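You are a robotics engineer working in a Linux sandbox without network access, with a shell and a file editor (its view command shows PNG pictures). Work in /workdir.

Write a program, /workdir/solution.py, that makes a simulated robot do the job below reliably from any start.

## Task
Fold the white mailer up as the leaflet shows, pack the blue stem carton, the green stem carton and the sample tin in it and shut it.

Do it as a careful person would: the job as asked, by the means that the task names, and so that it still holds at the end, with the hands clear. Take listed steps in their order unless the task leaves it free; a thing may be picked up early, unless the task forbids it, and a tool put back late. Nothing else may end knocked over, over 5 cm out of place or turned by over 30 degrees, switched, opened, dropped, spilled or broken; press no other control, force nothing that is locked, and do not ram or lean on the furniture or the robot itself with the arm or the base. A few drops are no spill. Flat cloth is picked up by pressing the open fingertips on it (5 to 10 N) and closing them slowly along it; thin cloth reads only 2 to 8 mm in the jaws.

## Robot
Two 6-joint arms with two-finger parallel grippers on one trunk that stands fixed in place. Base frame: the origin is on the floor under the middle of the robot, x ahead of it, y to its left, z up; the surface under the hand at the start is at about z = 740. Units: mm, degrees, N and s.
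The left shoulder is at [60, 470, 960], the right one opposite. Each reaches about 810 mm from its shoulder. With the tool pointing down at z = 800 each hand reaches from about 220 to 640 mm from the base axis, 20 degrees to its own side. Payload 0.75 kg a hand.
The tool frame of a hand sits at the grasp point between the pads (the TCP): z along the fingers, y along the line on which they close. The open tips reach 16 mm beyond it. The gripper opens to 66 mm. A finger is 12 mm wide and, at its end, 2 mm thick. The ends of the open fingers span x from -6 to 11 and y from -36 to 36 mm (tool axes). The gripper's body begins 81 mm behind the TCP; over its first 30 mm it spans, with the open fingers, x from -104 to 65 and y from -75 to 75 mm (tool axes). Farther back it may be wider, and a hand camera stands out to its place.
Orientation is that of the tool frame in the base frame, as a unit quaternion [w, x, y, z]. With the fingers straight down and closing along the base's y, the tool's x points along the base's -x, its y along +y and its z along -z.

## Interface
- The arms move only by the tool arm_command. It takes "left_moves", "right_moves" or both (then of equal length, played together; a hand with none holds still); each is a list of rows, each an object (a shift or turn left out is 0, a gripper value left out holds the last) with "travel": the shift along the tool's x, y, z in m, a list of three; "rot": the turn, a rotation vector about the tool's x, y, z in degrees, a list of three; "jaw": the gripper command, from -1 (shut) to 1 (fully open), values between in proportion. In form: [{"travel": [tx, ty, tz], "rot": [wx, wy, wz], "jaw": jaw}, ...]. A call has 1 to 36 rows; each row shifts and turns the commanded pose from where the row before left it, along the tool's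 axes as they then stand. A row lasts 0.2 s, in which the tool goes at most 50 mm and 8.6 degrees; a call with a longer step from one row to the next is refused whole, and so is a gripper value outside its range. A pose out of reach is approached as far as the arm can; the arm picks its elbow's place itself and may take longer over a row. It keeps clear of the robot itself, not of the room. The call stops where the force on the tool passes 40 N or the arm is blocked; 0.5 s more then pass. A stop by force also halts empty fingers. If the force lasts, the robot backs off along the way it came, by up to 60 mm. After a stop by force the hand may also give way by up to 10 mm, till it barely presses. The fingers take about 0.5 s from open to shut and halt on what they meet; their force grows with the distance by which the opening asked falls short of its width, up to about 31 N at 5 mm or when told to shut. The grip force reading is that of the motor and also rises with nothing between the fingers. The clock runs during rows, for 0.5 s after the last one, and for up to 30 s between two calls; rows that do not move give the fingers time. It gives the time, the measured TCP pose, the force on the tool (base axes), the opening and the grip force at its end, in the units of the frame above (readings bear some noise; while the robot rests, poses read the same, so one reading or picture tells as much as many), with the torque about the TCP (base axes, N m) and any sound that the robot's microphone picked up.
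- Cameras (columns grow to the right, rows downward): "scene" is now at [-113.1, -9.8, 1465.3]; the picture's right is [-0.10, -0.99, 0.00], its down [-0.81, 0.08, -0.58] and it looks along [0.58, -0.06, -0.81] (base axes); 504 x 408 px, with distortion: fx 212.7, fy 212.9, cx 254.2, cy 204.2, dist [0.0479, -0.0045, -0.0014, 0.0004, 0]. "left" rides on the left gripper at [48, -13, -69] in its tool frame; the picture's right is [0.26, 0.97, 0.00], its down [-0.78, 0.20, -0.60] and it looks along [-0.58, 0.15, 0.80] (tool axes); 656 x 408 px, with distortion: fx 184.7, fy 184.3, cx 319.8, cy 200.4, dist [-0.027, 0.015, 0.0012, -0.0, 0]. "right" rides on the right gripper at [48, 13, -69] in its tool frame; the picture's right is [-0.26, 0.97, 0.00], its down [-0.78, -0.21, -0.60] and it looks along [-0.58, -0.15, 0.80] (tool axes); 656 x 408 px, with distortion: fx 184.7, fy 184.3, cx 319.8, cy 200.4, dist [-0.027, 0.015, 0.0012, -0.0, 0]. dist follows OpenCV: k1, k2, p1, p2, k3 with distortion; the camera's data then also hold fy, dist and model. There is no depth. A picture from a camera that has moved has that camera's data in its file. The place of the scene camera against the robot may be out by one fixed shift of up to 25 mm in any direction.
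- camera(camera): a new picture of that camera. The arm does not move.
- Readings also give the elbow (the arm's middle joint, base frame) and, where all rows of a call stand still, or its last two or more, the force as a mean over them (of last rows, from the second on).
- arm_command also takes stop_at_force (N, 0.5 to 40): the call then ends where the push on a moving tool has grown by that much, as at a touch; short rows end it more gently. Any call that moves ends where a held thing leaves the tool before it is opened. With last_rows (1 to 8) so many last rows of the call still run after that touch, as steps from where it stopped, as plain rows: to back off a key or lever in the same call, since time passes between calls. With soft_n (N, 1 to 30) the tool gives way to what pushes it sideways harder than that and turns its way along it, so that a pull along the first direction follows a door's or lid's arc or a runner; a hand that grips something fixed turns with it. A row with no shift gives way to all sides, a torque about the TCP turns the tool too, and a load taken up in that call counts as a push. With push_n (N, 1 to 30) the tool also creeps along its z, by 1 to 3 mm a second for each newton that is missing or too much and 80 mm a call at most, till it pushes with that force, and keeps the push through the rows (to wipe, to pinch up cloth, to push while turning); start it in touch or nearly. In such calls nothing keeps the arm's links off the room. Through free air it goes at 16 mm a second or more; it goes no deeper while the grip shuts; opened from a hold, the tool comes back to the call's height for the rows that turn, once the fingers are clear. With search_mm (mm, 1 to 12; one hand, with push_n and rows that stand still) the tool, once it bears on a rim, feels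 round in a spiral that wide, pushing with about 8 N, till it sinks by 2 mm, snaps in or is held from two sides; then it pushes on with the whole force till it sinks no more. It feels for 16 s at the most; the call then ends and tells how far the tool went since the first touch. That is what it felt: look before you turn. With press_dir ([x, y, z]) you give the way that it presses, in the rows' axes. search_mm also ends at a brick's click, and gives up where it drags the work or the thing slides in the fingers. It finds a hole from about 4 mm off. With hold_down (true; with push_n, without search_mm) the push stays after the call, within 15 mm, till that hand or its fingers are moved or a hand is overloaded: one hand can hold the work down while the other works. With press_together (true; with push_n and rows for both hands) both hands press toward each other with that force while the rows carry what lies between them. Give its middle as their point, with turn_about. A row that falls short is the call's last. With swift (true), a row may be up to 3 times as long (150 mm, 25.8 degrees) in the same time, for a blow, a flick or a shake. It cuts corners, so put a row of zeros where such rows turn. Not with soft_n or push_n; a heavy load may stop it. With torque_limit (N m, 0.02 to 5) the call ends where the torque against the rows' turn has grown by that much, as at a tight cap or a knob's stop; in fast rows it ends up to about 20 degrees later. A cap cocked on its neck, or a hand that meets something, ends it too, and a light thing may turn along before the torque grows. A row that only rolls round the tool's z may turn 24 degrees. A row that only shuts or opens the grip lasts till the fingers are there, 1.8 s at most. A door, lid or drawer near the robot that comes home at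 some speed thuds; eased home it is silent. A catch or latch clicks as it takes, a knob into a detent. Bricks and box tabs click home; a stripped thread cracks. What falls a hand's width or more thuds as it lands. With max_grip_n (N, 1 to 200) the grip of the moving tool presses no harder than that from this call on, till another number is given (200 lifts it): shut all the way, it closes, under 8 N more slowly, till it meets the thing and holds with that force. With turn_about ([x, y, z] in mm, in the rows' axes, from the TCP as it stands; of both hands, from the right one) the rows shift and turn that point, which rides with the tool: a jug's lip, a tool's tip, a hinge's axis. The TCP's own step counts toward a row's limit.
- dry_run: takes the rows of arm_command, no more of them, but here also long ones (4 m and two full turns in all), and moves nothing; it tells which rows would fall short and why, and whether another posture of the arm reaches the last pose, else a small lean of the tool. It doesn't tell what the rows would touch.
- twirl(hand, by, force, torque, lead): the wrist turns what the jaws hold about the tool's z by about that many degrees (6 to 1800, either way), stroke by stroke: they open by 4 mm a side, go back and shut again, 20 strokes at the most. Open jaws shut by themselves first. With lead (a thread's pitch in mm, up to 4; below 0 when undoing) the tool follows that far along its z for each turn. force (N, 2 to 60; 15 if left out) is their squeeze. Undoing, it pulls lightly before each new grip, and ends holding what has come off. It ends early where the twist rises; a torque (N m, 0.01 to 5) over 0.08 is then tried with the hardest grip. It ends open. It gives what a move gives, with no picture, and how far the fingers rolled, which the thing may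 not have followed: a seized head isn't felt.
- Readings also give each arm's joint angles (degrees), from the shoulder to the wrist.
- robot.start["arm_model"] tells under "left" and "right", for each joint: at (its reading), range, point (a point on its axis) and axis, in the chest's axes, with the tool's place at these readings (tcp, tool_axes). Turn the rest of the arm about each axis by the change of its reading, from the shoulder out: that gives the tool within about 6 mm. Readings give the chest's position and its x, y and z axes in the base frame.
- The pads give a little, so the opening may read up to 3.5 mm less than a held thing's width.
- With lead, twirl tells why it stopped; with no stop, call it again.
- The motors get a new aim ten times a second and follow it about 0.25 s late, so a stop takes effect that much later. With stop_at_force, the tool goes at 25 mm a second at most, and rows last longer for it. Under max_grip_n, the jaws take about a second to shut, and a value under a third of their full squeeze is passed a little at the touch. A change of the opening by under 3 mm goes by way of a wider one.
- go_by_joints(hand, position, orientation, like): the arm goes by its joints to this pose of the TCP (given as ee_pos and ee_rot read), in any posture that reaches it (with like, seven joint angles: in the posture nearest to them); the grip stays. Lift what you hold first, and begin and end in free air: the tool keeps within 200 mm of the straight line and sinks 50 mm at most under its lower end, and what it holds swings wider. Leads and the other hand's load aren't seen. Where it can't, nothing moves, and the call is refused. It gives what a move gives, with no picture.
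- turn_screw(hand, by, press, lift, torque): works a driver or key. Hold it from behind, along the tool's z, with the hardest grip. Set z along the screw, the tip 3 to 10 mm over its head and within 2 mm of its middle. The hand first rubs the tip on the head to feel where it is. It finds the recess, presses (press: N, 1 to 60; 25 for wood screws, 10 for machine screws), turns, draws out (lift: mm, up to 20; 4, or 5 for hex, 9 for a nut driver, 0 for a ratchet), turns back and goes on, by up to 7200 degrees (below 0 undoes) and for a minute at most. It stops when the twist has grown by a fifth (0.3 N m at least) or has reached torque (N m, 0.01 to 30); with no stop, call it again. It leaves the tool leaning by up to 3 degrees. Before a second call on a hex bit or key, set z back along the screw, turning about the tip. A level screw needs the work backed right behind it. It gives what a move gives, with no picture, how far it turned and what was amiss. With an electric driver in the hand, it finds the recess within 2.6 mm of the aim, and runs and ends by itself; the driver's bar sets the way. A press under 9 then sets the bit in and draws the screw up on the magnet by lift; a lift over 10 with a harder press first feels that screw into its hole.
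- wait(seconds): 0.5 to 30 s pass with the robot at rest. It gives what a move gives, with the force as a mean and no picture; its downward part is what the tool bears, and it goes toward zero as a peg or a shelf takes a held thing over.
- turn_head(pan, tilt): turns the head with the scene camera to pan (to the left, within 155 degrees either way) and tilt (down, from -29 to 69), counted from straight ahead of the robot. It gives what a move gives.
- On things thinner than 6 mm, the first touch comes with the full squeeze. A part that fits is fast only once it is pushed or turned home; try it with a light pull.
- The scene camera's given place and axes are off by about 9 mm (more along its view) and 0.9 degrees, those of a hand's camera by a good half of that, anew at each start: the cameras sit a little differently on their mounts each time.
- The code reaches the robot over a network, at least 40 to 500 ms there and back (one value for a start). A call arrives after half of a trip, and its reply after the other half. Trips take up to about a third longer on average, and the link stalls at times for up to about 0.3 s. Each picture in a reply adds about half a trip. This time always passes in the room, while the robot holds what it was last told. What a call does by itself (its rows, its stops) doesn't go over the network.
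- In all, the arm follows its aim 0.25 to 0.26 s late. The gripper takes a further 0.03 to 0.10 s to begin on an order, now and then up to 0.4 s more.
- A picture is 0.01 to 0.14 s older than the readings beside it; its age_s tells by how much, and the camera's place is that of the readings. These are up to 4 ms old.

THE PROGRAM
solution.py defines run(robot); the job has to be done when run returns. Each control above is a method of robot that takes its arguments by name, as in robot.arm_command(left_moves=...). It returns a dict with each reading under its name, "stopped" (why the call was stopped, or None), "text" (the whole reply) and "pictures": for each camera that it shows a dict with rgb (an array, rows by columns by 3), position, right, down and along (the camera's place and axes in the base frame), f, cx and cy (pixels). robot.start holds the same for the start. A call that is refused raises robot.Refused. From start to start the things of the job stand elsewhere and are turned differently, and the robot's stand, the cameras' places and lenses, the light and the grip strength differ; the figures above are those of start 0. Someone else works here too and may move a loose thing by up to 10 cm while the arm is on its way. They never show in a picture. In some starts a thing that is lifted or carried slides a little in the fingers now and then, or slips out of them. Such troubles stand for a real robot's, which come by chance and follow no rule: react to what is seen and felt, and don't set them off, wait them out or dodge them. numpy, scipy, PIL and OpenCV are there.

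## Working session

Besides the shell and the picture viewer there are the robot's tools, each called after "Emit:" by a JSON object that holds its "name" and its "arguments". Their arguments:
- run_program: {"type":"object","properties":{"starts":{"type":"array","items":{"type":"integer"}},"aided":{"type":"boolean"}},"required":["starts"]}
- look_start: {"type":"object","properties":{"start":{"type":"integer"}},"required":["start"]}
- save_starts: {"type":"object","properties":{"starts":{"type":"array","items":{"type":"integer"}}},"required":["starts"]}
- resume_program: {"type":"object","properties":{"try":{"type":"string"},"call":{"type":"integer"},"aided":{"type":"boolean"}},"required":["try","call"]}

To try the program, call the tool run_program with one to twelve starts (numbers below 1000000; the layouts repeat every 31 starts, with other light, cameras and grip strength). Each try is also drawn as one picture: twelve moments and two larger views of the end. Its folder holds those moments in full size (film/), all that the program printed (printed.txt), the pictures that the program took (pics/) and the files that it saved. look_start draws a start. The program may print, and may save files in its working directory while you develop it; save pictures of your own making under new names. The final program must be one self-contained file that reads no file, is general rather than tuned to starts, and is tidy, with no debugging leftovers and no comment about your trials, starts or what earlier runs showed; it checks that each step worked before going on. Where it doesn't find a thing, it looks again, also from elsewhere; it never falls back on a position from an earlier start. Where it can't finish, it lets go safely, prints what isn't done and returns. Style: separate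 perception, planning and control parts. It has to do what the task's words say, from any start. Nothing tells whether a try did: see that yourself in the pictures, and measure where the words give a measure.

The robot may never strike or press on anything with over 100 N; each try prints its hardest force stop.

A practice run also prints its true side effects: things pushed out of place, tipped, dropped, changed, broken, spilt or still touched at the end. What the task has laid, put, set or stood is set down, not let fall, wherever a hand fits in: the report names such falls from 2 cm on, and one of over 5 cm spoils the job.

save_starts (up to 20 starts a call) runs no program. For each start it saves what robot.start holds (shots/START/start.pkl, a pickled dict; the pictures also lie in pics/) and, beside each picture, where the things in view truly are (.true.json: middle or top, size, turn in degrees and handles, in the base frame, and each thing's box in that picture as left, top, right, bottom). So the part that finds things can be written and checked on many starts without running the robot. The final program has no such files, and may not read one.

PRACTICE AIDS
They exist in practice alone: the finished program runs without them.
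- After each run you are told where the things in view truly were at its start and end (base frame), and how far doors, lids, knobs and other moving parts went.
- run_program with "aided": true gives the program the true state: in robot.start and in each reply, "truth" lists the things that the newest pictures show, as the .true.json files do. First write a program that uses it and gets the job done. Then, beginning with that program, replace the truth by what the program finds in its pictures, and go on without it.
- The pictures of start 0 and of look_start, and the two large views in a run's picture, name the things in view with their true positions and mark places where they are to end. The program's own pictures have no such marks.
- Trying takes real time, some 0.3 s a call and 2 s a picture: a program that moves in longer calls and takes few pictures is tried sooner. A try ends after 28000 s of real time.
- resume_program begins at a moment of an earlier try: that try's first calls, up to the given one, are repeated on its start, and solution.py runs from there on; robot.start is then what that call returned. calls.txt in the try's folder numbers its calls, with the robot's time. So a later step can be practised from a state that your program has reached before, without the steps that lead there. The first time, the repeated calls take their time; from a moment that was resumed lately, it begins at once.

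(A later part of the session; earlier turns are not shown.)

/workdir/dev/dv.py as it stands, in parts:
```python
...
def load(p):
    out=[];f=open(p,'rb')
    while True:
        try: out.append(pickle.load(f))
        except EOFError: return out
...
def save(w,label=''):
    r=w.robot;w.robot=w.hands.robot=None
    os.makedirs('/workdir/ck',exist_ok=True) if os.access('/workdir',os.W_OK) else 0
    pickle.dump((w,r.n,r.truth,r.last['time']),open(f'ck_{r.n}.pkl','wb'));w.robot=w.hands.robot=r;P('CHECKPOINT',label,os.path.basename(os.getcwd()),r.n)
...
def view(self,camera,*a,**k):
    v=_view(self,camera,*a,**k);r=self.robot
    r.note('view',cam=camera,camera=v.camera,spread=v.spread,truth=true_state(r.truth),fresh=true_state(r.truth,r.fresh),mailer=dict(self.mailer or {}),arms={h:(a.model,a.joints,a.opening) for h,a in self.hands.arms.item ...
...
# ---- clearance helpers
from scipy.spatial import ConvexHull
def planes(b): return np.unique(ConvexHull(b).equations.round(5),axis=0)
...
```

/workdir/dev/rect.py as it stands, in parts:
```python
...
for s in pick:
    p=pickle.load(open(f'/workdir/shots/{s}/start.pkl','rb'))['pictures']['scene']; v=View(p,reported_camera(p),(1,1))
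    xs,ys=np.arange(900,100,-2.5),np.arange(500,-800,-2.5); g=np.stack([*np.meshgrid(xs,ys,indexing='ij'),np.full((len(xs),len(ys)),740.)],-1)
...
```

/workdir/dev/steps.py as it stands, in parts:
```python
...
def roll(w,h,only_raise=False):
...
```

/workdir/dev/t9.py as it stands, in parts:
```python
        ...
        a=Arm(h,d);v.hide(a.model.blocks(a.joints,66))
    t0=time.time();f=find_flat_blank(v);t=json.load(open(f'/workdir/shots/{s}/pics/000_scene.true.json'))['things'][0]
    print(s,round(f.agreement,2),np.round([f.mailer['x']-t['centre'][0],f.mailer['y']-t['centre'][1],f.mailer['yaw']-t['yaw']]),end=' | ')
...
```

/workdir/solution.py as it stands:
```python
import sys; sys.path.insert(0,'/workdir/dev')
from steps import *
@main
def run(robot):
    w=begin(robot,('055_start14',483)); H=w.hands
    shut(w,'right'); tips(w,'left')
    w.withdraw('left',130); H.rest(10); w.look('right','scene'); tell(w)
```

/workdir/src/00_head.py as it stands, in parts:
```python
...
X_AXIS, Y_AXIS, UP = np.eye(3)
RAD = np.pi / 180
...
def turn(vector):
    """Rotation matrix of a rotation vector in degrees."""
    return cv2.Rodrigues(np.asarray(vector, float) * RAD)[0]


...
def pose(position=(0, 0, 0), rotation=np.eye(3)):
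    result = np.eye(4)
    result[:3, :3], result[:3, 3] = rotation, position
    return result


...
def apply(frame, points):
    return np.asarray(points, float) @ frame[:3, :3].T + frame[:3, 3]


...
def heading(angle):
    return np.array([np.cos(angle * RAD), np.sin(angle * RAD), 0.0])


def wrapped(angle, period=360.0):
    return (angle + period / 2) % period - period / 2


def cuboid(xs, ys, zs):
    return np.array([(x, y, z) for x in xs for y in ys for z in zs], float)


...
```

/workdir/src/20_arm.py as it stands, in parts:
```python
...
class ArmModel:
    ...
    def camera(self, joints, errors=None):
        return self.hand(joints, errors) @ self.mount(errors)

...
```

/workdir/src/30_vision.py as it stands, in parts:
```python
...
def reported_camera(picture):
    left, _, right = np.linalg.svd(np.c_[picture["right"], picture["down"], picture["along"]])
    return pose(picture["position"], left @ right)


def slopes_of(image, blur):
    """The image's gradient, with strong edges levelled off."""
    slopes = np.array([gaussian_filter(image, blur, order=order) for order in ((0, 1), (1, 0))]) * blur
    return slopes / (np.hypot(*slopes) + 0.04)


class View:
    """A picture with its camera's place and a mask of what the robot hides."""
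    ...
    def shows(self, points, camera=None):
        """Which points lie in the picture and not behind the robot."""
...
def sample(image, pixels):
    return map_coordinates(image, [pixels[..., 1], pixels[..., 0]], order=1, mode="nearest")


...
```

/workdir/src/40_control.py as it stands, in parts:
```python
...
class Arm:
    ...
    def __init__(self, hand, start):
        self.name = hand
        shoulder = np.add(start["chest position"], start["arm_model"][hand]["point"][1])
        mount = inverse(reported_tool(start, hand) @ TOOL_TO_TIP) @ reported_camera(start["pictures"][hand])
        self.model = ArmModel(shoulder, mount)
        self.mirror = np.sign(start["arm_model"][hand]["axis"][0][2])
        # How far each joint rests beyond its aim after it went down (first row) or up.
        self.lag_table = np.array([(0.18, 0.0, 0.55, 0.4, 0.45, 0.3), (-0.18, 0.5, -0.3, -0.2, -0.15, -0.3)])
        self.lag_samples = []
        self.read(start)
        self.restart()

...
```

View /workdir/runs/056_start14/film.png

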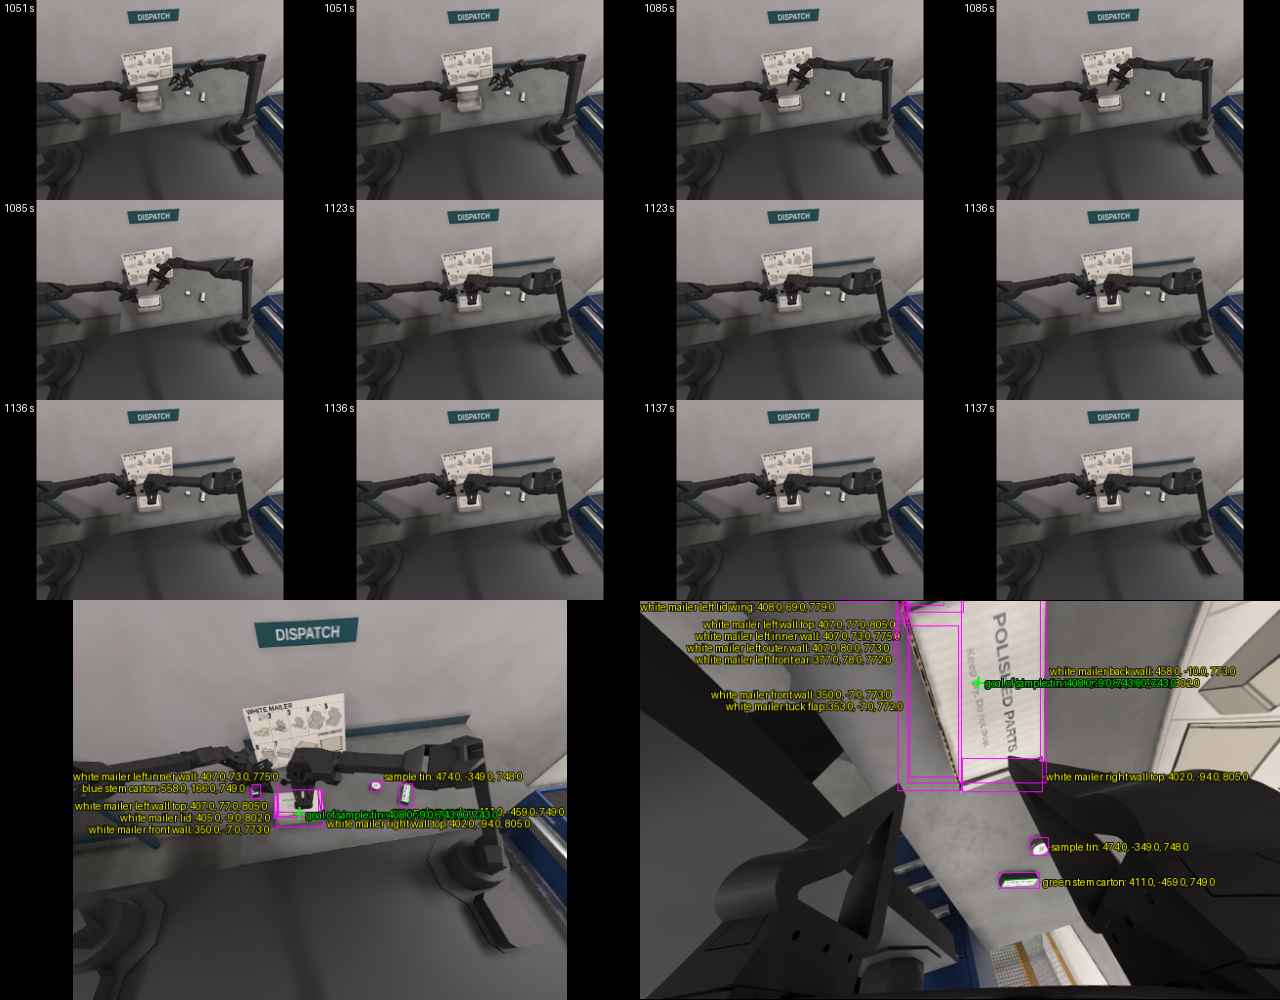

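```bash
cd /workdir && cat runs/024_start14/solution.py; cat runs/024_start14/out.txt; cat runs/035_start14/solution.py; cat runs/035_start14/out.txt; cat runs/009_start14/out.txt | cut -c1-260
```

```text
import sys; sys.path.insert(0,'/workdir/dev')
from dv import *
def run(robot):
    w=begin(robot,('009_start14',67)); H=w.hands
    w.look()
    t=w.robot.truth['blue stem carton']; c=np.array(t['centre'])+(1,3,0); c[2]=744
    R0=attitude((.2,0,-1),-X_AXIS); R=turn(UP*t['yaw'])@R0; to=(560,168)
    H.swing({'left':pose(c+80*UP,R)},opening=66); H.move('left',pose(c,R)); H.grip('left',0,max_grip_n=12)
    H.move('left',pose(c+20*UP,R),pose((*to,764),R0),pose((*to,744),R0),pace=12); H.grip('left',66,max_grip_n=200); w.withdraw('left')
    goal=Mailer({'x':390,'y':-10,'yaw':-90})
    R=attitude((-.3,0,-1),(-1,0,0))
    for k in range(3):
        def at(B,z): return {h:[B@mir(h,pose((130,0,z),R))] for h in HANDS}
        B=w.mailer.frame; G=goal.changed({k:goal[k]+.2*(goal[k]-w.mailer[k]) for k in('x','y','yaw')}).frame
        H.swing({h:p[0] for h,p in at(B,50).items()},opening=30)
        H.follow(at(B,9)); H.follow(at(B,3),pace=3,push=-4*UP); H.follow(at(G,3),pace=6,push=-4*UP); H.follow(at(G,100),pace=20)
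        w.look('right')
        if np.hypot(w.mailer['x']-390,w.mailer['y']+10)<7 and abs(w.mailer['yaw']+90)<2: break
    save(w)
    STEP[0]=3
    w.hold_down('left','floor',(45,25),(-.75,.1,-1))
    R=stance('right',(0,-.14,-1),(0,-1,0))
    w.lift_edge('right','front',(35,-117),R,60)
    w.trace('right',[touching(w.mailer.changed({'front':a}),'front',(35,-107),R) for a in angles_between(65,92)],'front',pace=4)
    H.move('right',*[touching(w.mailer.changed({'front':a}),'front',(35,-112),R) for a in (80,60)]); w.withdraw('right'); w.look('right','left','scene')
    w.withdraw('left')
    w.hold_down('left','lid',(45,165),(-.75,.3,-1))
    save(w)
    R=stance('right',(0,.4,-1),(0,-1,0))
    w.lift_edge('right','right wing',(131.2,185),R,27)
    H.move('right',shifted(H['right'].goal_pose,(0,-25,0))); w.look('right','left','scene')
    save(w)
resumed 150.50 150.50 0.01
67 look 0.00 {x 390.1, y -99.8, z 741.5, yaw -96.9}
82 look 0.99 {x 392.9, y -12.8, z 741.5, yaw -92.8, Rtop 0.3}
89 look 0.99 {x 391.4, y -9.8, z 741.5, yaw -91.1, Rtop 0.3}
CHECKPOINT  024_start14 89
96 look 1.00 {x 392.3, y -10.8, z 741.5, yaw -91.1, Rtop 0.3}
104 front 1 e[-2,1,3] | 1 e[-2,1,4] | 1 e[-2,0,2] | 1 e[-2,0,5] | 1 e[0,-1,1] @ 393.00 -14.00 -91.00 0
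107 front 1 e[0,-1,-1] | 1 e[-1,-1,0] | 1 e[0,-2,0] @ 393.00 -14.00 -91.00 0
113 look 0.97 {x 392.8, y -11.1, z 741.5, yaw -90.7, front 0.7}
CHECKPOINT  024_start14 119
122 look 0.98 {x 390.6, y -9.8, z 741.5, yaw -90.5, front 0.7}
128 Rwing/lid/back 10 0 -0 e[7,2,-1] | 19 0 -0 e[9,2,-4] @ 391.00 -14.00 -91.00 0
132 look 0.98 {x 390.8, y -10.2, z 741.5, yaw -90.4, front 0.7, Rwing 2.7}
CHECKPOINT  024_start14 132
import sys; sys.path.insert(0,'/workdir/dev')
from dv import *
@main
def run(robot):
    w=begin(robot,('024_start14',89)); H=w.hands
    for wall,s in (('back',1),('front',-1)):
        ear=f'right {wall} ear'
        w.hold_down('left',*(((5,5),(-.3,.42)) if s>0 else ((10,0),(-.75,0))))
        w.brace('left',(3,0,0)); tips(w,'left')
        STEP[0]=0
        R=stance('right',(-.22,0,-1),(0,-1,0))
        for k in range(4):
            if w.mailer[ear]>6.5: break
            w.lift_edge('right',ear,(135.1,s*75),R,*((44,11) if w.mailer[ear]<2.5 else (34,6)))
            w.withdraw('right',70); w.look('right')
        save(w)
        M=w.mailer; B=M.frame; op=66
        R=stance('right',(-1.45,0,-1),(0,-1,0))
        def at(p): return B@fingertip_at(np.multiply(p,(1,s,1)),R,op,-UP)
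        H.swing({'right':at((145,88,40))},opening=op); H.move('right',at((141,88,8))); H.move('right',at((140,88,1.5)),pace=3); H.settle('right',1.5)
        STEP[0]=1; y=106-3*s
        w.trace('right',[at(p) for p in ((125,88,2),(100,y,2.5),(80,y,2.5),(73,y,3))],ear,pace=4,push=[0*UP]*3+[2*UP-4*B[:3,0]])
        def arc(A,x=72): return [touching(M.changed({wall:a}),wall,(x,s*y),turn((s*max(0,a-15)*.6,0,0))@R,opening=op) for a in A]
        def force(A): return [folding_force(M.changed({wall:a}),wall,wall,(70,s*105)) for a in A]
        P(clear(w,{'right':(arc([95])[0],op),'left':(H['left'].pose,40)},M.changed({wall:95,ear:30})))
        STEP[0]=3; A=angles_between(15,95)
        w.trace('right',arc(A),ear,pace=3,push=force(A))
        H.rest(4); w.view('right')
        STEP[0]=0
        w.trace('right',arc(angles_between(95,45)),ear,pace=6)
        g=H['right'].goal_pose; H.move('right',shifted(g,-90*g[:3,2])); w.look('right','scene')
        w.withdraw('left',110)
        save(w)
resumed 190.90 191.00 0.06
     left tip [-6.2  3.3  3.4] goal [-5.   5.   3.7] F [-5. -3. 23.] w 40.00
98 look 0.98 {x 392.0, y -10.7, z 741.5, yaw -91.0, Rtop 0.3}
102 Rbe/back 4 0 e[0,2,5] @ 394.00 -14.00 -90.00 0
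106 look 0.98 {x 393.6, y -10.3, z 741.5, yaw -89.9, Rbe 4.2}
109 look 0.99 {x 393.8, y -10.4, z 741.5, yaw -90.0, Rbe 4.2}
113 Rbe/back 35 0 e[4,1,2] @ 394.00 -14.00 -90.00 0
117 look 0.96 {x 393.7, y -10.2, z 741.5, yaw -89.9, Rbe 12.0}
CHECKPOINT  035_start14 117
125 Rbe/back 12 0 e[1,0,0] | 23 0 e[2,-1,-1] | 33 1 e[8,2,-2] | 34 3 e[10,5,-3] @ 395.00 -14.00 -90.00 0
l.f--floor -0; l.f+-floor -0; l.rail-lid 5; l.rail-Lwing 5; l.cam-lid 6; r.f--back -0; r.f--Rbe -2; r.r--Rbe -3; r.r--Rwing 4; r.mount-Rwing 3; l.cam-r.f+ 14
131 Rbe/back 34 8 e[9,5,-5] | 35 20 e[11,4,-6] | 34 36 e[11,4,-5] | 34 50 e[11,5,-5] | 33 66 e[11,5,-4] | 31 83 e[10,4,-4] @ 394.00 -14.00 -90.00 0
134 Rbe/back 27 48 e[3,3,3] @ 394.00 -14.00 -90.00 0
137 look 0.97 {x 394.2, y -10.7, z 741.5, yaw -89.6, back 41.9, lid 0.4, tuck -0.9, Rbe 16.3}
CHECKPOINT  035_start14 139
     left tip [-12.6   0.    4.5] goal [-10.   -0.    4.4] F [-6. -3. 19.] w 40.00
148 look 0.96 {x 393.7, y -9.8, z 741.5, yaw -89.5, back 41.4, lid -0.4, tuck -0.9, Rbe 16.3}
152 Rfe/front 7 0 e[2,-1,2] @ 394.00 -13.00 -90.00 0
156 look 0.98 {x 393.7, y -9.6, z 741.5, yaw -89.6, back 41.3, lid -0.4, tuck -0.9, Rfe 7.2, Rbe 16.3}
CHECKPOINT  035_start14 156
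165 Rfe/front 10 0 e[1,0,0] | 23 0 e[2,-1,-1] | 30 4 e[4,1,-2] | 31 9 e[3,1,-3] @ 394.00 -13.00 -90.00 0
l.f--floor 1; l.f+-floor 0; l.r+-front -1; l.r+-Lfe 7; l.rail-front 6; l.rail-Lfe 4; r.f--front 0; r.f--Rfe -2; r.r--Rfe 5; r.mount-Rbe -3
171 Rfe/front 32 19 e[3,3,-3] | 33 36 e[3,4,-1] | 34 52 e[3,5,-2] | 34 67 e[3,4,-3] | 34 81 e[3,4,-3] | 33 94 e[3,2,-4] @ 394.00 -13.00 -90.00 0
174 Rfe/front 21 56 e[2,-2,0] @ 394.00 -13.00 -90.00 0
177 look 0.88 {x 394.2, y -10.0, z 741.5, yaw -89.3, front 52.9, back 41.3, lid -0.4, tuck -0.9, Rfe 17.4, Rbe 16.3}
CHECKPOINT  035_start14 179
scene 0.98 {x 383.6, y -108.1, z 741.5, yaw -97.7}
right 0.99 365.00
right 0.95 357.00
right 0.96 485.00
right 0.98 396.00
right 1.00 388.00
right 1.00 508.00
right 1.00 426.00
right 1.00 494.00
right 1.00 260.00
fingers 0.91 [ 10.89   2.78 -11.08  -0.09  -0.31   0.92] [ 10.94   2.44 -11.36   0.04   0.28   0.25]
[0.3  0.34 0.47 0.36 0.64 0.43 0.39 0.23 0.59] [  0.18  -0.14  -0.59  -0.47  -0.18   2.59  -0.2   -0.1   -1.67   0.01   0.35   0.15  -0.17  10.45   3.05 -11.68   0.04   0.31   0.93]
left 1.00 538.00
left 0.97 414.00
left 0.99 380.00
left 1.00 438.00
left 1.00 442.00
left 1.00 539.00
left 0.96 453.00
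left 1.00 344.00
left 1.00 524.00
fingers 0.92 [ 3.28 -1.93 -6.45  0.11 -0.59 -0.84] [ 3.87 -0.91 -5.95  0.21 -0.39 -0.05]
[0.31 0.34 0.48 0.36 0.62 0.42 0.39 0.22 0.59 0.5  0.42 0.25 0.34 0.37 0.77 0.43 0.26 0.37] [-0.19  0.   -0.63  2.26  2.42  0.16  0.13 -1.68 -1.8   0.3   0.11 -0.02 -0.29  3.4  -1.5  -6.74  0.22 -0.37 -0.64]
scene 0.98 [7.07 0.9  6.25 0.14 0.92 0.79] {x 390.1, y -99.8, z 741.5, yaw -96.9}
67  t 150.50 {x 390.0, y -103.0, yaw -97.0}
CHECKPOINT  009_start14 67
[[ 0.13 -0.    0.78  0.19  0.29  0.4 ]
 [-0.17  0.43 -0.05 -0.22 -0.24 -0.18]]
[[ 0.06  0.19  0.68  0.25  0.28  0.24]
 [-0.18  0.39 -0.14  0.02 -0.28 -0.37]]
     left tip [-19.7  -1.1   7.5] goal [-20.  -0.   8.] F [-10. -10.   5.] w 0.00
     left tip [-19.3  -0.3   8.2] goal [-20.  -0.   8.] F [-6. -6.  4.] w 0.00
     left tip [-20.7  -1.5   2.3] goal [-20.   -0.    1.5] F [ 4.  4. 21.] w 0.00
variant 20 0 4 {x 390.6, y -99.0, z 741.5, yaw -97.0, Router -0.5}
77  t 166.00 {x 390.0, y -103.0, yaw -97.0}
    [249.3  -2.8  -1.3] [0.0, -0.0, -0.0]
    [241.9  -0.9  -1.4] [0.0, -0.0, -0.0]
    [241.8  -1.   -0.4] [0.0, 0.4, 0.5]
    [241.4  -1.    3. ] [0.0, 1.8, 2.0]
    [240.  -1.  11.] [-0.0, 5.3, 5.8]
    [254.5   0.8  25.2] [0.0, 1.1, 1.1]
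variant 20 15 4 {x 390.4, y -98.3, z 741.5, yaw -96.6, Router 0.7, Rinner 1.0}
89  t 180.20 {x 390.0, y -103.0, yaw -97.0, Rtop 1.1, Rinner 1.1}
    [246.8  -0.3  -1. ] [0.0, 1.1, 1.1]
STOP 94 stopped in row 3 (right hand): the force on the tool passed its limit at 40 N (the readings are from after the stop); the commanded pose is now the measured one
  >> 94 stops so far: 1, the hardest at 40 N
  >> 94 stopped in row 3 (right hand): the force on the tool passed its limit at 40 N (the readings are from after the stop); the commanded pose is now the measured one
    [246.6  -0.5  -1. ] [0.0, 1.1, 1.1]
  >> 95 stops so far: 1, the hardest at 40 N
    [232.3   5.4   2.6] [0.0, 1.1, 1.1]
  >> 96 stops so far: 1, the hardest at 40 N
    [229.7   5.7   6.6] [0.0, 1.1, 1.1]
  >> 97 stops so far: 1, the hardest at 40 N
    [227.4   5.4  14.2] [0.0, 1.1, 1.1]
  >> 98 stops so far: 1, the hardest at 40 N
    [253.1   1.4  23.9] [0.0, 1.1, 1.1]
  >> 99 stops so far: 1, the hardest at 40 N
variant 20 30 4 {x 390.2, y -98.8, z 741.5, yaw -96.6, Router 0.8, Rinner 1.2}
100  t 193.70 {x 391.0, y -103.0, yaw -97.0, Rtop 1.1, Rinner 1.1}
  >> 101 stops so far: 1, the hardest at 40 N
  >> 102 stops so far: 1, the hardest at 40 N
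  >> 103 stops so far: 1, the hardest at 40 N
  >> 104 stops so far: 1, the hardest at 40 N
STOP 105 stopped in row 3 (right hand): the force on the tool passed its limit at 44 N (the readings are from after the stop); the commanded pose is now the measured one
  >> 105 stops so far: 2, the hardest at 44 N
  >> 105 stopped in row 3 (right hand): the force on the tool passed its limit at 44 N (the readings are from after the stop); the commanded pose is now the measured one
    [243.1   4.9  -0.1] [0.0, 1.1, 1.1]
STOP 106 stopped in row 6 (right hand): the force on the tool passed its limit at 53 N (the readings are from after the stop); the commanded pose is now the measured one
  >> 106 stops so far: 3, the hardest at 53 N
  >> 106 stopped in row 6 (right hand): the force on the tool passed its limit at 53 N (the readings are from after the stop); the commanded pose is now the measured one
    [242.4   6.3  -0.7] [0.0, 1.1, 1.1]
STOP 107 stopped in row 7 (right hand): the force on the tool passed its limit at 40 N (the readings are from after the stop); the commanded pose is now the measured one
  >> 107 stops so far: 4, the hardest at 53 N
  >> 107 stopped in row 7 (right hand): the force on the tool passed its limit at 40 N (the readings are from after the stop); the commanded pose is now the measured one
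    [240.5   6.7   0. ] [0.0, 1.1, 1.1]
  >> 108 stops so far: 4, the hardest at 53 N
    [231.3   5.3   0.6] [0.0, 1.1, 1.1]
  >> 109 stops so far: 4, the hardest at 53 N
    [227.4   6.2   9.1] [0.0, 1.1, 1.1]
  >> 110 stops so far: 4, the hardest at 53 N
    [252.3   2.9  18.2] [0.0, 1.1, 1.1]
  >> 111 stops so far: 4, the hardest at 53 N
variant 10 42 4 {x 390.6, y -99.0, z 741.5, yaw -96.6, Router 0.5, Rinner 1.8}
112  t 209.80 {x 391.0, y -103.0, yaw -97.0, Rtop 1.1, Rinner 1.1}
  >> 113 stops so far: 4, the hardest at 53 N
  >> 114 stops so far: 4, the hardest at 53 N
  >> 115 stops so far: 4, the hardest at 53 N
  >> 116 stops so far: 4, the hardest at 53 N
STOP 117 stopped in row 3 (right hand): the force on the tool passed its limit at 40 N (the readings are from after the stop); the commanded pose is now the measured one
  >> 117 stops so far: 5, the hardest at 53 N
  >> 117 stopped in row 3 (right hand): the force on the tool passed its limit at 40 N (the readings are from after the stop); the commanded pose is now the measured one
    [235.2   1.8   0.3] [0.0, 1.1, 1.1]
  >> 118 stops so far: 5, the hardest at 53 N
    [230.6   6.6  -0.4] [0.0, 1.1, 1.1]
  >> 119 stops so far: 5, the hardest at 53 N
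    [223.2   3.6   0. ] [0.0, 1.1, 1.1]
  >> 120 stops so far: 5, the hardest at 53 N
    [220.6   3.2   3.1] [0.0, 1.1, 1.1]
  >> 121 stops so far: 5, the hardest at 53 N
    [217.6   2.9  10.7] [0.0, 1.1, 1.1]
  >> 122 stops so far: 5, the hardest at 53 N
    [242.    3.2  21.4] [0.0, 1.1, 1.1]
  >> 123 stops so far: 5, the hardest at 53 N
variant 0 0 4 {x 391.5, y -98.9, z 741.5, yaw -96.8, Router -0.3, Rinner 2.1}
124  t 225.50 {x 391.0, y -103.0, yaw -97.0, Rtop 1.1, Rinner 1.1}
  >> 125 stops so far: 5, the hardest at 53 N
  >> 126 stops so far: 5, the hardest at 53 N
  >> 127 stops so far: 5, the hardest at 53 N
  >> 128 stops so far: 5, the hardest at 53 N
  >> 129 stops so far: 5, the hardest at 53 N
    [228.9  -0.2  -1.2] [0.0, 1.1, 1.1]
  >> 130 stops so far: 5, the hardest at 53 N
    [221.1   0.2  -1.2] [-0.0, 0.9, 1.0]
  >> 131 stops so far: 5, the hardest at 53 N
    [215.5   1.9   6. ] [0.2, 0.7, 0.8]
  >> 132 stops so far: 5, the hardest at 53 N
    [213.6   1.8   9.5] [0.2, 0.7, 0.8]
  >> 133 stops so far: 5, the hardest at 53 N
    [210.4   2.   17.7] [0.2, 0.7, 0.8]
  >> 134 stops so far: 5, the hardest at 53 N
    [233.    2.5  28.4] [0.2, 0.7, 0.8]
  >> 135 stops so far: 5, the hardest at 53 N
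variant 0 -15 4 {x 392.2, y -95.2, z 741.5, yaw -96.9, Rinner 2.2}
136  t 239.50 {x 392.0, y -98.0, yaw -98.0, Rtop 0.7, Rinner 0.8}
  >> 137 stops so far: 5, the hardest at 53 N
  >> 138 stops so far: 5, the hardest at 53 N
  >> 139 stops so far: 5, the hardest at 53 N
  >> 140 stops so far: 5, the hardest at 53 N
  >> 141 stops so far: 5, the hardest at 53 N
    [230.4  -1.2  -1.2] [0.2, 0.7, 0.8]
  >> 142 stops so far: 5, the hardest at 53 N
    [220.5   0.5  -1. ] [-0.0, 0.6, 0.7]
  >> 143 stops so far: 5, the hardest at 53 N
    [214.9   2.2   5.3] [0.1, 0.5, 0.6]
  >> 144 stops so far: 5, the hardest at 53 N
    [213.7   2.3   9. ] [0.1, 0.5, 0.6]
  >> 145 stops so far: 5, the hardest at 53 N
    [210.4   2.8  16.5] [0.1, 0.5, 0.6]
  >> 146 stops so far: 5, the hardest at 53 N
    [236.    2.5  28.2] [0.1, 0.5, 0.6]
  >> 147 stops so far: 5, the hardest at 53 N
variant 0 15 4 {x 393.3, y -91.1, z 741.5, yaw -97.2, Router -0.7, Rinner 1.9}
148  t 254.40 {x 393.0, y -95.0, yaw -98.0, Rtop 0.5, Rinner 0.6}
  >> 149 stops so far: 5, the hardest at 53 N
  >> 150 stops so far: 5, the hardest at 53 N
  >> 151 stops so far: 5, the hardest at 53 N
  >> 152 stops so far: 5, the hardest at 53 N
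  >> 153 stops so far: 5, the hardest at 53 N
    [232.   -1.5  -1.2] [0.1, 0.5, 0.6]
  >> 154 stops so far: 5, the hardest at 53 N
    [224.5   1.6  -1.1] [0.1, 0.5, 0.6]
  >> 155 stops so far: 5, the hardest at 53 N
    [216.3   3.3   5. ] [0.3, 0.5, 0.6]
  >> 156 stops so far: 5, the hardest at 53 N
    [214.1   3.3   8.9] [0.3, 0.5, 0.6]
  >> 157 stops so far: 5, the hardest at 53 N
    [211.4   2.8  16.2] [0.3, 0.5, 0.6]
  >> 158 stops so far: 5, the hardest at 53 N
    [236.7   0.9  26.1] [0.3, 0.5, 0.6]
  >> 159 stops so far: 5, the hardest at 53 N
variant 20 0 8 {x 394.4, y -88.5, z 741.5, yaw -97.6, Router -0.8, Rinner 1.5}
160  t 268.60 {x 394.0, y -92.0, yaw -98.0, Router 0.3, Rtop 0.5, Rinner 0.6}
  >> 161 stops so far: 5, the hardest at 53 N
  >> 162 stops so far: 5, the hardest at 53 N
  >> 163 stops so far: 5, the hardest at 53 N
  >> 164 stops so far: 5, the hardest at 53 N
    [249.2  -0.3  -1.4] [0.3, 0.5, 0.6]
  >> 165 stops so far: 5, the hardest at 53 N
    [234.9   1.4  -0.9] [-0.0, 0.3, 0.5]
  >> 166 stops so far: 5, the hardest at 53 N
    [230.3   3.7   6.1] [0.1, 0.3, 0.4]
  >> 167 stops so far: 5, the hardest at 53 N
    [228.8   3.3   8.2] [0.1, 0.3, 0.4]
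  >> 168 stops so far: 5, the hardest at 53 N
    [226.4   3.9  17.2] [0.1, 0.3, 0.4]
  >> 169 stops so far: 5, the hardest at 53 N
    [252.9   4.2  29.2] [0.1, 0.3, 0.4]
  >> 170 stops so far: 5, the hardest at 53 N
variant 20 20 8 {x 396.0, y -80.6, z 741.5, yaw -97.9, Router -1.1, Rinner 1.2}
171  t 281.90 {x 397.0, y -83.0, yaw -99.0, Rtop 0.3, Rinner 0.4}
  >> 172 stops so far: 5, the hardest at 53 N
  >> 173 stops so far: 5, the hardest at 53 N
  >> 174 stops so far: 5, the hardest at 53 N
  >> 175 stops so far: 5, the hardest at 53 N
  >> 176 stops so far: 5, the hardest at 53 N
    [246.6   2.7  -0.7] [0.1, 0.3, 0.4]
STOP 177 stopped in row 3 (right hand): the force on the tool passed its limit at 40 N (the readings are from after the stop); the commanded pose is now the measured one
  >> 177 stops so far: 6, the hardest at 53 N
  >> 177 stopped in row 3 (right hand): the force on the tool passed its limit at 40 N (the readings are from after the stop); the commanded pose is now the measured one
    [246.3   2.7  -0.6] [0.1, 0.3, 0.4]
  >> 178 stops so far: 6, the hardest at 53 N
    [227.5   6.6   1.2] [0.1, 0.3, 0.4]
  >> 179 stops so far: 6, the hardest at 53 N
    [225.4   5.6   5. ] [0.1, 0.3, 0.4]
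  >> 180 stops so far: 6, the hardest at 53 N
    [223.4   4.7  12.5] [0.1, 0.3, 0.4]
  >> 181 stops so far: 6, the hardest at 53 N
    [251.3   3.8  22.7] [0.1, 0.3, 0.4]
  >> 182 stops so far: 6, the hardest at 53 N
variant 10 42 8 {x 396.2, y -79.1, z 741.5, yaw -98.0, Router -1.1, Rinner 0.9}
183  t 297.20 {x 397.0, y -83.0, yaw -99.0, Rtop 0.3, Rinner 0.4}
  >> 184 stops so far: 6, the hardest at 53 N
  >> 185 stops so far: 6, the hardest at 53 N
  >> 186 stops so far: 6, the hardest at 53 N
  >> 187 stops so far: 6, the hardest at 53 N
  >> 188 stops so far: 6, the hardest at 53 N
    [235.8   2.1  -0.8] [0.1, 0.3, 0.4]
STOP 189 stopped in row 3 (right hand): the force on the tool passed its limit at 44 N (the readings are from after the stop); the commanded pose is now the measured one
  >> 189 stops so far: 7, the hardest at 53 N
  >> 189 stopped in row 3 (right hand): the force on the tool passed its limit at 44 N (the readings are from after the stop); the commanded pose is now the measured one
    [234.8   1.8   0.6] [0.1, 0.3, 0.4]
  >> 190 stops so far: 7, the hardest at 53 N
    [218.4   6.   -0.6] [-0.0, 0.2, 0.3]
  >> 191 stops so far: 7, the hardest at 53 N
    [216.3   7.6   3.2] [0.0, 0.2, 0.3]
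  >> 192 stops so far: 7, the hardest at 53 N
    [213.7   3.6  10. ] [0.0, 0.2, 0.3]
  >> 193 stops so far: 7, the hardest at 53 N
    [242.2   3.4  20.5] [0.0, 0.2, 0.3]
```

```bash
cd /workdir && ls shots/3 shots/3/pics && python3 - <<'EOF'
import json,glob
from PIL import Image
import numpy as np
f=glob.glob('shots/3/pics/*scene*.true.json')[0]
T=json.load(open(f))
T=T if isinstance(T,list) else T.get('things',T)
for t in T:
    if 'mailer' not in t['name'] or 'inside' in t['name']: print(t)
W=Image.new('RGB',(1320,880))
for k,s in enumerate((0,1,2,3,5,7,9,11,13,17,21,25)):
    im=Image.open(glob.glob(f'shots/{s}/pics/*scene.png')[0]).convert('RGB').crop((160,140,380,250)).resize((440,220),Image.LANCZOS)
    W.paste(im,((k%3)*440,(k//3)*220))
W.save('pics/m.png')
EOF
```

```text
shots/3:
pics
start.pkl

shots/3/pics:
000_left.json
000_left.png
000_left.true.json
000_right.json
000_right.png
000_right.true.json
000_scene.json
000_scene.png
000_scene.true.json
{'name': 'blue stem carton', 'centre': [370.0, 134.0, 749.0], 'size': [100.0, 34.0, 18.0], 'yaw': 9.0, 'tilt': 0, 'foot_top_z': [740.0, 758.0], 'box': [200, 161, 216, 189]}
{'name': 'white mailer inside', 'top': [389.0, -114.0, 743.0], 'size': [132.0, 81.0], 'yaw': -122.0}
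{'name': 'green stem carton', 'centre': [403.0, -448.0, 749.0], 'size': [100.0, 34.0, 18.0], 'yaw': -3.0, 'tilt': 0, 'foot_top_z': [740.0, 758.0], 'box': [364, 138, 383, 164]}
{'name': 'sample tin', 'centre': [481.0, -391.0, 748.0], 'size': [41.0, 41.0, 17.0], 'yaw': -89.0, 'tilt': 0, 'foot_top_z': [740.0, 757.0], 'box': [344, 129, 357, 142]}
```

View /workdir/pics/m.png

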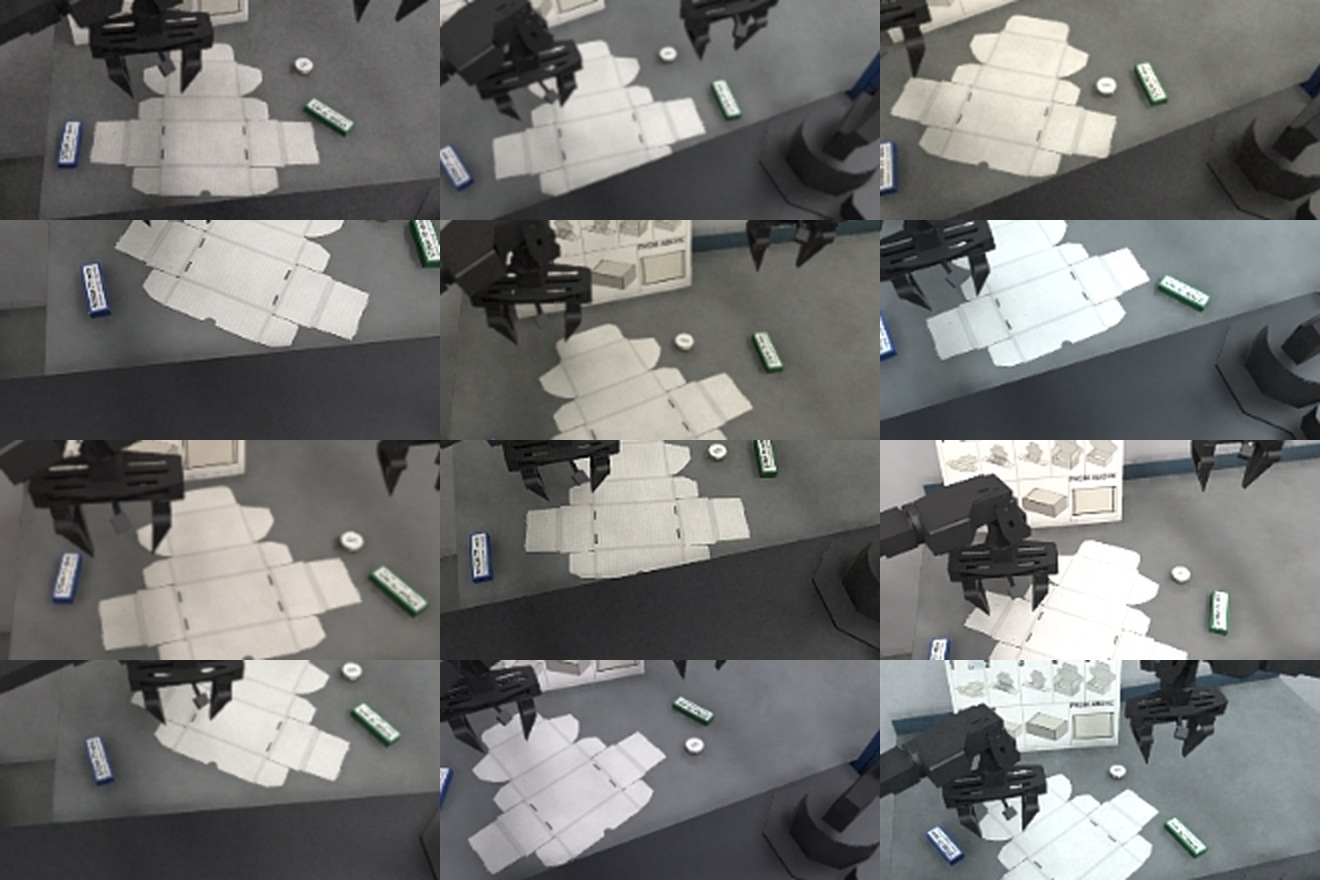

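```bash
cd /workdir && python3 - <<'EOF'
import json,glob
from PIL import Image
import numpy as np
W=Image.new('RGB',(1280,640));k=0
c=[]
for s in range(31):
    for cam in ('right','left'):
        T=json.load(open(f'shots/{s}/pics/000_{cam}.true.json')); T=T if isinstance(T,list) else T.get('things',T)
        for t in T:
            if 'mailer' not in t['name'] and 'box' in t:
                b=t['box']; c.append((t['name'],(b[2]-b[0])*(b[3]-b[1]),s,cam,b))
for n,m in (('sample tin',4),('green stem carton',2),('blue stem carton',2)):
    for _,a,s,cam,b in sorted([x for x in c if x[0]==n],key=lambda x:-x[1])[:m]:
        cx,cy=(b[0]+b[2])//2,(b[1]+b[3])//2; r=max(b[2]-b[0],b[3]-b[1])*2//3
        W.paste(Image.open(f'shots/{s}/pics/000_{cam}.png').convert('RGB').crop((cx-r,cy-r,cx+r,cy+r)).resize((320,320),Image.LANCZOS),((k%4)*320,(k//4)*320));k+=1
W.save('pics/m.png')
for s in range(31):
    T=json.load(open(f'shots/{s}/pics/000_scene.true.json')); T=T if isinstance(T,list) else T.get('things',T); d={t['name']:t for t in T}
    print(s,*[f"{n[0]}({d[n]['centre'][0]:.0f},{d[n]['centre'][1]:.0f},{d[n]['yaw']:.0f})" for n in ('white mailer','blue stem carton','green stem carton','sample tin') if n in d], [n for n in d if 'mailer' not in n and 'carton' not in n and 'tin' not in n] or '')
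EOF
```

```text
0 w(350,-94,-97) b(372,167,-6) g(378,-355,40) s(520,-342,-61) 
1 w(319,-144,-98) b(356,150,15) g(297,-434,-9) s(468,-373,-92) 
2 w(387,-107,-127) b(357,125,-9) g(336,-411,-7) s(364,-324,-118) 
3 w(386,-112,-122) b(370,134,9) g(403,-448,-3) s(481,-391,-89) 
4 w(416,-152,-109) b(469,131,-5) g(305,-432,-14) s(458,-416,-98) 
5 w(329,-128,-75) b(299,137,9) g(466,-430,-2) s(522,-264,-117) 
6 w(345,-142,-120) b(297,92,-9) g(370,-379,35) s(527,-376,-98) 
7 w(378,-164,-84) b(390,145,8) g(299,-434,37) s(612,-297,-123) 
8 w(340,-95,-98) b(369,170,7) g(343,-399,9) s(440,-378,-60) 
9 w(382,-150,-86) b(468,126,-10) g(359,-437,27) s(474,-394,-112) 
10 w(339,-121,-123) b(314,95,-14) g(381,-454,-7) s(359,-377,-71) 
11 w(334,-135,-99) b(322,172,-1) g(437,-445,-12) s(471,-348,-68) 
12 w(351,-87,-65) b(393,169,-14) g(367,-424,25) s(579,-274,-68) 
13 w(340,-95,-120) b(324,166,-5) g(350,-405,-24) s(459,-360,-80) 
14 w(390,-103,-97) b(433,169,9) g(411,-459,-29) s(474,-349,-98) 
15 w(323,-109,-102) b(468,114,-31) g(441,-424,6) s(588,-306,-117) 
16 w(352,-94,-59) b(364,141,25) g(431,-452,-13) s(365,-348,-94) 
17 w(413,-142,-121) b(343,133,14) g(375,-413,31) s(512,-400,-89) 
18 w(336,-105,-107) b(388,151,-23) g(296,-385,-20) s(540,-376,-114) 
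19 w(374,-139,-104) b(320,121,17) g(332,-420,33) s(448,-424,-60) 
20 w(356,-157,-98) b(471,147,-23) g(339,-438,26) s(472,-399,-89) 
21 w(364,-101,-72) b(482,159,-25) g(484,-442,30) s(383,-393,-77) 
22 w(355,-103,-72) b(442,130,-15) g(346,-399,-12) s(504,-236,-71) 
23 w(352,-87,-74) b(415,159,18) g(301,-370,19) s(448,-428,-70) 
24 w(332,-147,-85) b(428,167,5) g(422,-421,3) s(587,-321,-111) 
25 w(342,-164,-62) b(423,106,28) g(316,-405,17) s(541,-327,-107) 
26 w(409,-123,-114) b(401,156,1) g(354,-388,-6) s(459,-354,-70) 
27 w(418,-148,-112) b(479,125,-13) g(441,-437,-19) s(460,-345,-77) 
28 w(326,-109,-77) b(393,150,10) g(352,-420,-23) s(544,-374,-86) 
29 w(421,-124,-115) b(362,161,-19) g(465,-439,-18) s(435,-350,-122) 
30 w(384,-99,-102) b(316,154,-11) g(457,-444,18) s(478,-352,-120) 
```

View /workdir/pics/m.png

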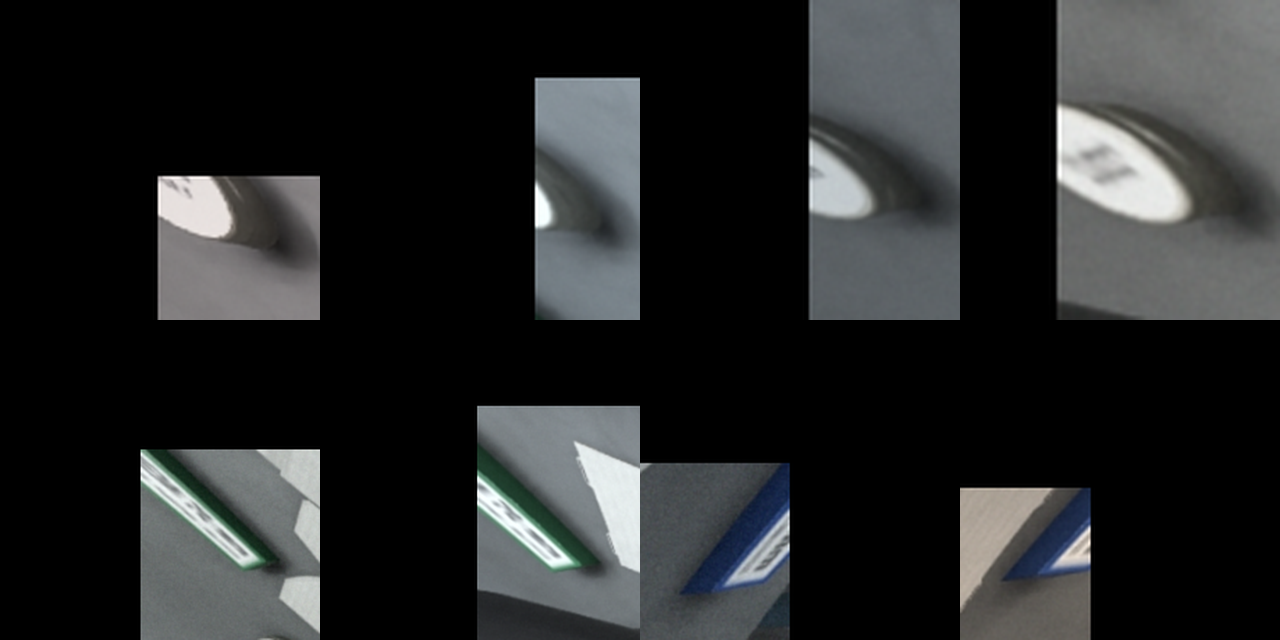

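```bash
cd /workdir && cat > src/15_things.py <<'EOF'
# ======================================================================
# Models: the things to pack
# ======================================================================


class Thing:
    """A carton or the tin; its place is the middle of its underside, with x along its length."""

    def __init__(self, name, size, colour=None):
        self.name, self.colour, self.place = name, colour, None
        self.length, self.width, self.height = size

    def block(self, place=None):
        if self.colour is None:
            corners = [heading(angle) * self.width / 2 + UP * z for angle in range(0, 360, 45) for z in (0, self.height)]
        else:
            corners = cuboid((-0.5, 0.5), (-0.5, 0.5), (0, 1)) * (self.length, self.width, self.height)
        return apply(self.place if place is None else place, corners)


def things_to_pack():
    return [Thing("blue stem carton", (100, 34, 18), "blue"), Thing("green stem carton", (100, 34, 18), "green"),
            Thing("sample tin", (41, 41, 17))]
EOF
cat > src/35_things.py <<'EOF'
# ======================================================================
# Perception: the things to pack
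# ======================================================================

TIN_LABEL_RADIUS = 18.5


def level_grid(low, high, z, cell):
    xs, ys = np.meshgrid(np.arange(low[0], high[0], cell), np.arange(low[1], high[1], cell))
    return np.stack([xs, ys, np.full(xs.shape, float(z))], -1)


def find_carton(view, carton, grid):
    """The place at which a carton's outline fits a patch of its colour, or None."""
    shown, pixels = view.shows(grid), view.pixels(grid)
    levels = np.array([sample(np.log(gaussian_filter(view.rgb[..., index] + 12.0, 0.6)), pixels) for index in range(3)])
    red, green, blue = levels - np.median((levels - levels.mean(0))[:, shown], 1)[:, None, None]
    tint = shown * (np.minimum(blue - red, 1.5 * (blue - green)) / 1.8 if carton.colour == "blue"
                    else np.minimum(green - red, 1.5 * (green - blue)))
    eye, top = view.camera[:3, 3], grid[0, 0, 2]
    directions = np.array([heading(angle) for angle in range(0, 360, 10)]).T

    def place_at(values):
        return pose((values[0], values[1], top - carton.height), turn(UP * values[2]))

    def misfit(values, extent):
        rays = carton.block(place_at(values)) - eye
        return ((eye + rays * (top - eye[2]) / rays[:, 2:]) @ directions).max(0) + values[3] - extent

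    gap = np.ones((int(8 / (grid[0, 1, 0] - grid[0, 0, 0])),) * 2, np.uint8)
    count, patches = cv2.connectedComponents(cv2.dilate((tint > 0.1).astype(np.uint8), gap))
    best, least = None, 3.0
    for index in range(1, count):
        strong = np.percentile(tint[patches == index], 95)
        points = grid[(patches == index) & (tint > max(0.1, 0.3 * strong))]
        if strong > 0.2 and 60 < np.ptp(points, axis=0).max() < 150:
            along = np.linalg.eigh(np.cov(points[:, :2].T))[1][:, 1]
            guess = np.r_[points.mean(0)[:2], np.arctan2(along[1], along[0]) / RAD, 0]
            fit = least_squares(misfit, guess, loss="soft_l1", args=((points @ directions).max(0),))
            error = np.abs(fit.fun).mean() + abs(fit.x[3]) / 3
            if error < least:
                best, least = place_at(fit.x), error
    view.debug = least
    return best


def find_tin(view, tin, grid):
    """The place at which the picture grows darker all round the tin's white label, or None."""
    cell = grid[0, 1, 0] - grid[0, 0, 0]
    slopes = slopes_of(sample(view.shade, view.pixels(grid)), 1.8 / cell) * view.shows(grid)
    drops = []
    for x, y, _ in map(heading, range(0, 360, 15)):
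        drop = -(slopes[0] * x + slopes[1] * y) - 0.5 * np.abs(slopes[0] * y - slopes[1] * x)
        drops.append(np.roll(drop, np.round(-TIN_LABEL_RADIUS / cell * np.array((y, x))).astype(int), (0, 1)))
    score = np.sort(drops, 0)[2:14].mean(0)
    view.debug = score.max()
    if score.max() < 0.2:
        return None
    peak = grid[np.unravel_index(score.argmax(), score.shape)]
    near = (score > 0.7 * score.max()) & (np.linalg.norm(grid - peak, axis=-1) < 8)
    return pose(grid[near].mean(0) - tin.height * UP)


def find_thing(view, thing, low, high, floor, cell):
    """Search a rectangle of a level surface for a thing that lies on it."""
    grid = level_grid(low, high, floor + thing.height, cell)
    if not view.shows(grid).any():
        return None
    return (find_tin if thing.colour is None else find_carton)(view, thing, grid)
EOF
sed -i 's/^from scipy.spatial import ConvexHull/from scipy.optimize import least_squares\nfrom scipy.spatial import ConvexHull/' src/00_head.py
cat > dev/t13.py <<'EOF'
from dv import *
import json
from PIL import Image
ims=[]
for s in range(31):
    st=pickle.load(open(f'/workdir/shots/{s}/start.pkl','rb')); p=st['pictures']['scene']
    T=json.load(open(f'/workdir/shots/{s}/pics/000_scene.true.json')); T=T if isinstance(T,list) else T.get('things',T); d={t['name']:t for t in T}
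    v=View(p,reported_camera(p),(9,.9)); out=[]
    for th in things_to_pack():
        t0=time.time(); pl=find_thing(v,th,(200,-620),(720,260),740,2.0); t=d[th.name]
        out.append(f'{th.name[0]} {v.debug:.2f} '+('NONE' if pl is None else f"{pl[0,3]-t['centre'][0]:.0f},{pl[1,3]-t['centre'][1]:.0f}"+(f",{wrapped(np.arctan2(pl[1,0],pl[0,0])/RAD-t['yaw'],180):.0f}" if th.colour else '')))
        if th.colour=='blue': off=pl[:3,3]-t['centre'] if pl is not None else np.zeros(3)
    print(s,*out,sep=' | ')
    g=level_grid((200,60),(820,330),740,3)+off*(1,1,0)
    ims.append(np.stack([sample(v.rgb[...,i],v.pixels(g)) for i in range(3)],-1).transpose(1,0,2)[::-1,::-1])
    ims[-1]=ims[-1].copy(); ims[-1][::4,int((330-200)/3)]=(255,0,0); ims[-1][int((820-680)/3),::4]=(255,0,0)
ims+= [0*ims[0]]*2
Image.fromarray(np.concatenate([np.concatenate(ims[i:i+11],1) for i in (0,11,22)])).save('/workdir/pics/m.png')
EOF
cd dev && time python3 t13.py
```

```text
0 | b 1.05 9,11,-1 | g 3.00 NONE | s 0.65 21,1
1 | b 1.66 1,3,-0 | g 3.00 NONE | s 0.64 10,-5
2 | b 1.06 -17,7,-2 | g 3.00 NONE | s 0.68 -17,1
3 | b 0.94 -23,-34,-2 | g 2.33 -23,-46,1 | s 0.73 -22,-45
4 | b 0.89 13,6,-1 | g 0.98 7,2,1 | s 0.72 9,1
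5 | b 0.95 14,2,-2 | g 3.00 NONE | s 0.65 9,-5
6 | b 1.32 16,-1,-2 | g 3.00 NONE | s 0.63 23,-9
7 | b 0.87 10,28,-2 | g 3.00 NONE | s 0.60 10,17
8 | b 3.00 NONE | g 3.00 NONE | s 0.70 4,3
9 | b 2.69 -4,-10,-5 | g 3.00 NONE | s 0.67 -4,-13
10 | b 1.17 -10,-19,-1 | g 3.00 NONE | s 0.71 -11,-15
11 | b 0.80 26,-5,-1 | g 2.42 30,-16,4 | s 0.69 34,-15
12 | b 0.78 10,-18,-2 | g 3.00 NONE | s 0.69 8,-23
13 | b 1.72 1,13,-2 | g 1.02 16,4,1 | s 0.62 15,8
14 | b 0.90 8,-6,-1 | g 1.54 6,-9,-1 | s 0.71 7,-8
15 | b 3.00 NONE | g 3.00 NONE | s 0.65 -7,1
16 | b 1.06 23,13,1 | g 1.59 27,5,3 | s 0.70 25,6
17 | b 2.57 -11,-5,1 | g 3.00 NONE | s 0.67 -2,4
18 | b 3.00 NONE | g 3.00 NONE | s 0.61 -34,-7
19 | b 2.17 6,1,1 | g 3.00 NONE | s 0.66 7,7
20 | b 2.81 4,20,-4 | g 3.00 NONE | s 0.70 3,15
21 | b 3.00 NONE | g 3.00 NONE | s 0.69 13,-6
22 | b 3.00 NONE | g 3.00 NONE | s 0.59 -16,-18
23 | b 1.85 18,-7,0 | g 3.00 NONE | s 0.63 21,-7
24 | b 1.79 8,16,-1 | g 3.00 NONE | s 0.65 10,9
25 | b 2.12 15,10,3 | g 3.00 NONE | s 0.62 17,12
26 | b 3.00 NONE | g 2.23 15,0,3 | s 0.70 19,-2
27 | b 3.00 NONE | g 3.00 NONE | s 0.67 8,-2
28 | b 1.29 5,13,-1 | g 2.34 13,10,1 | s 0.65 15,13
29 | b 1.13 -26,13,-0 | g 3.00 NONE | s 0.65 -19,18
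30 | b 1.08 23,25,-1 | g 3.00 NONE | s 0.66 25,22
real	0m7.957s
user	0m6.341s
sys	0m0.734s
```

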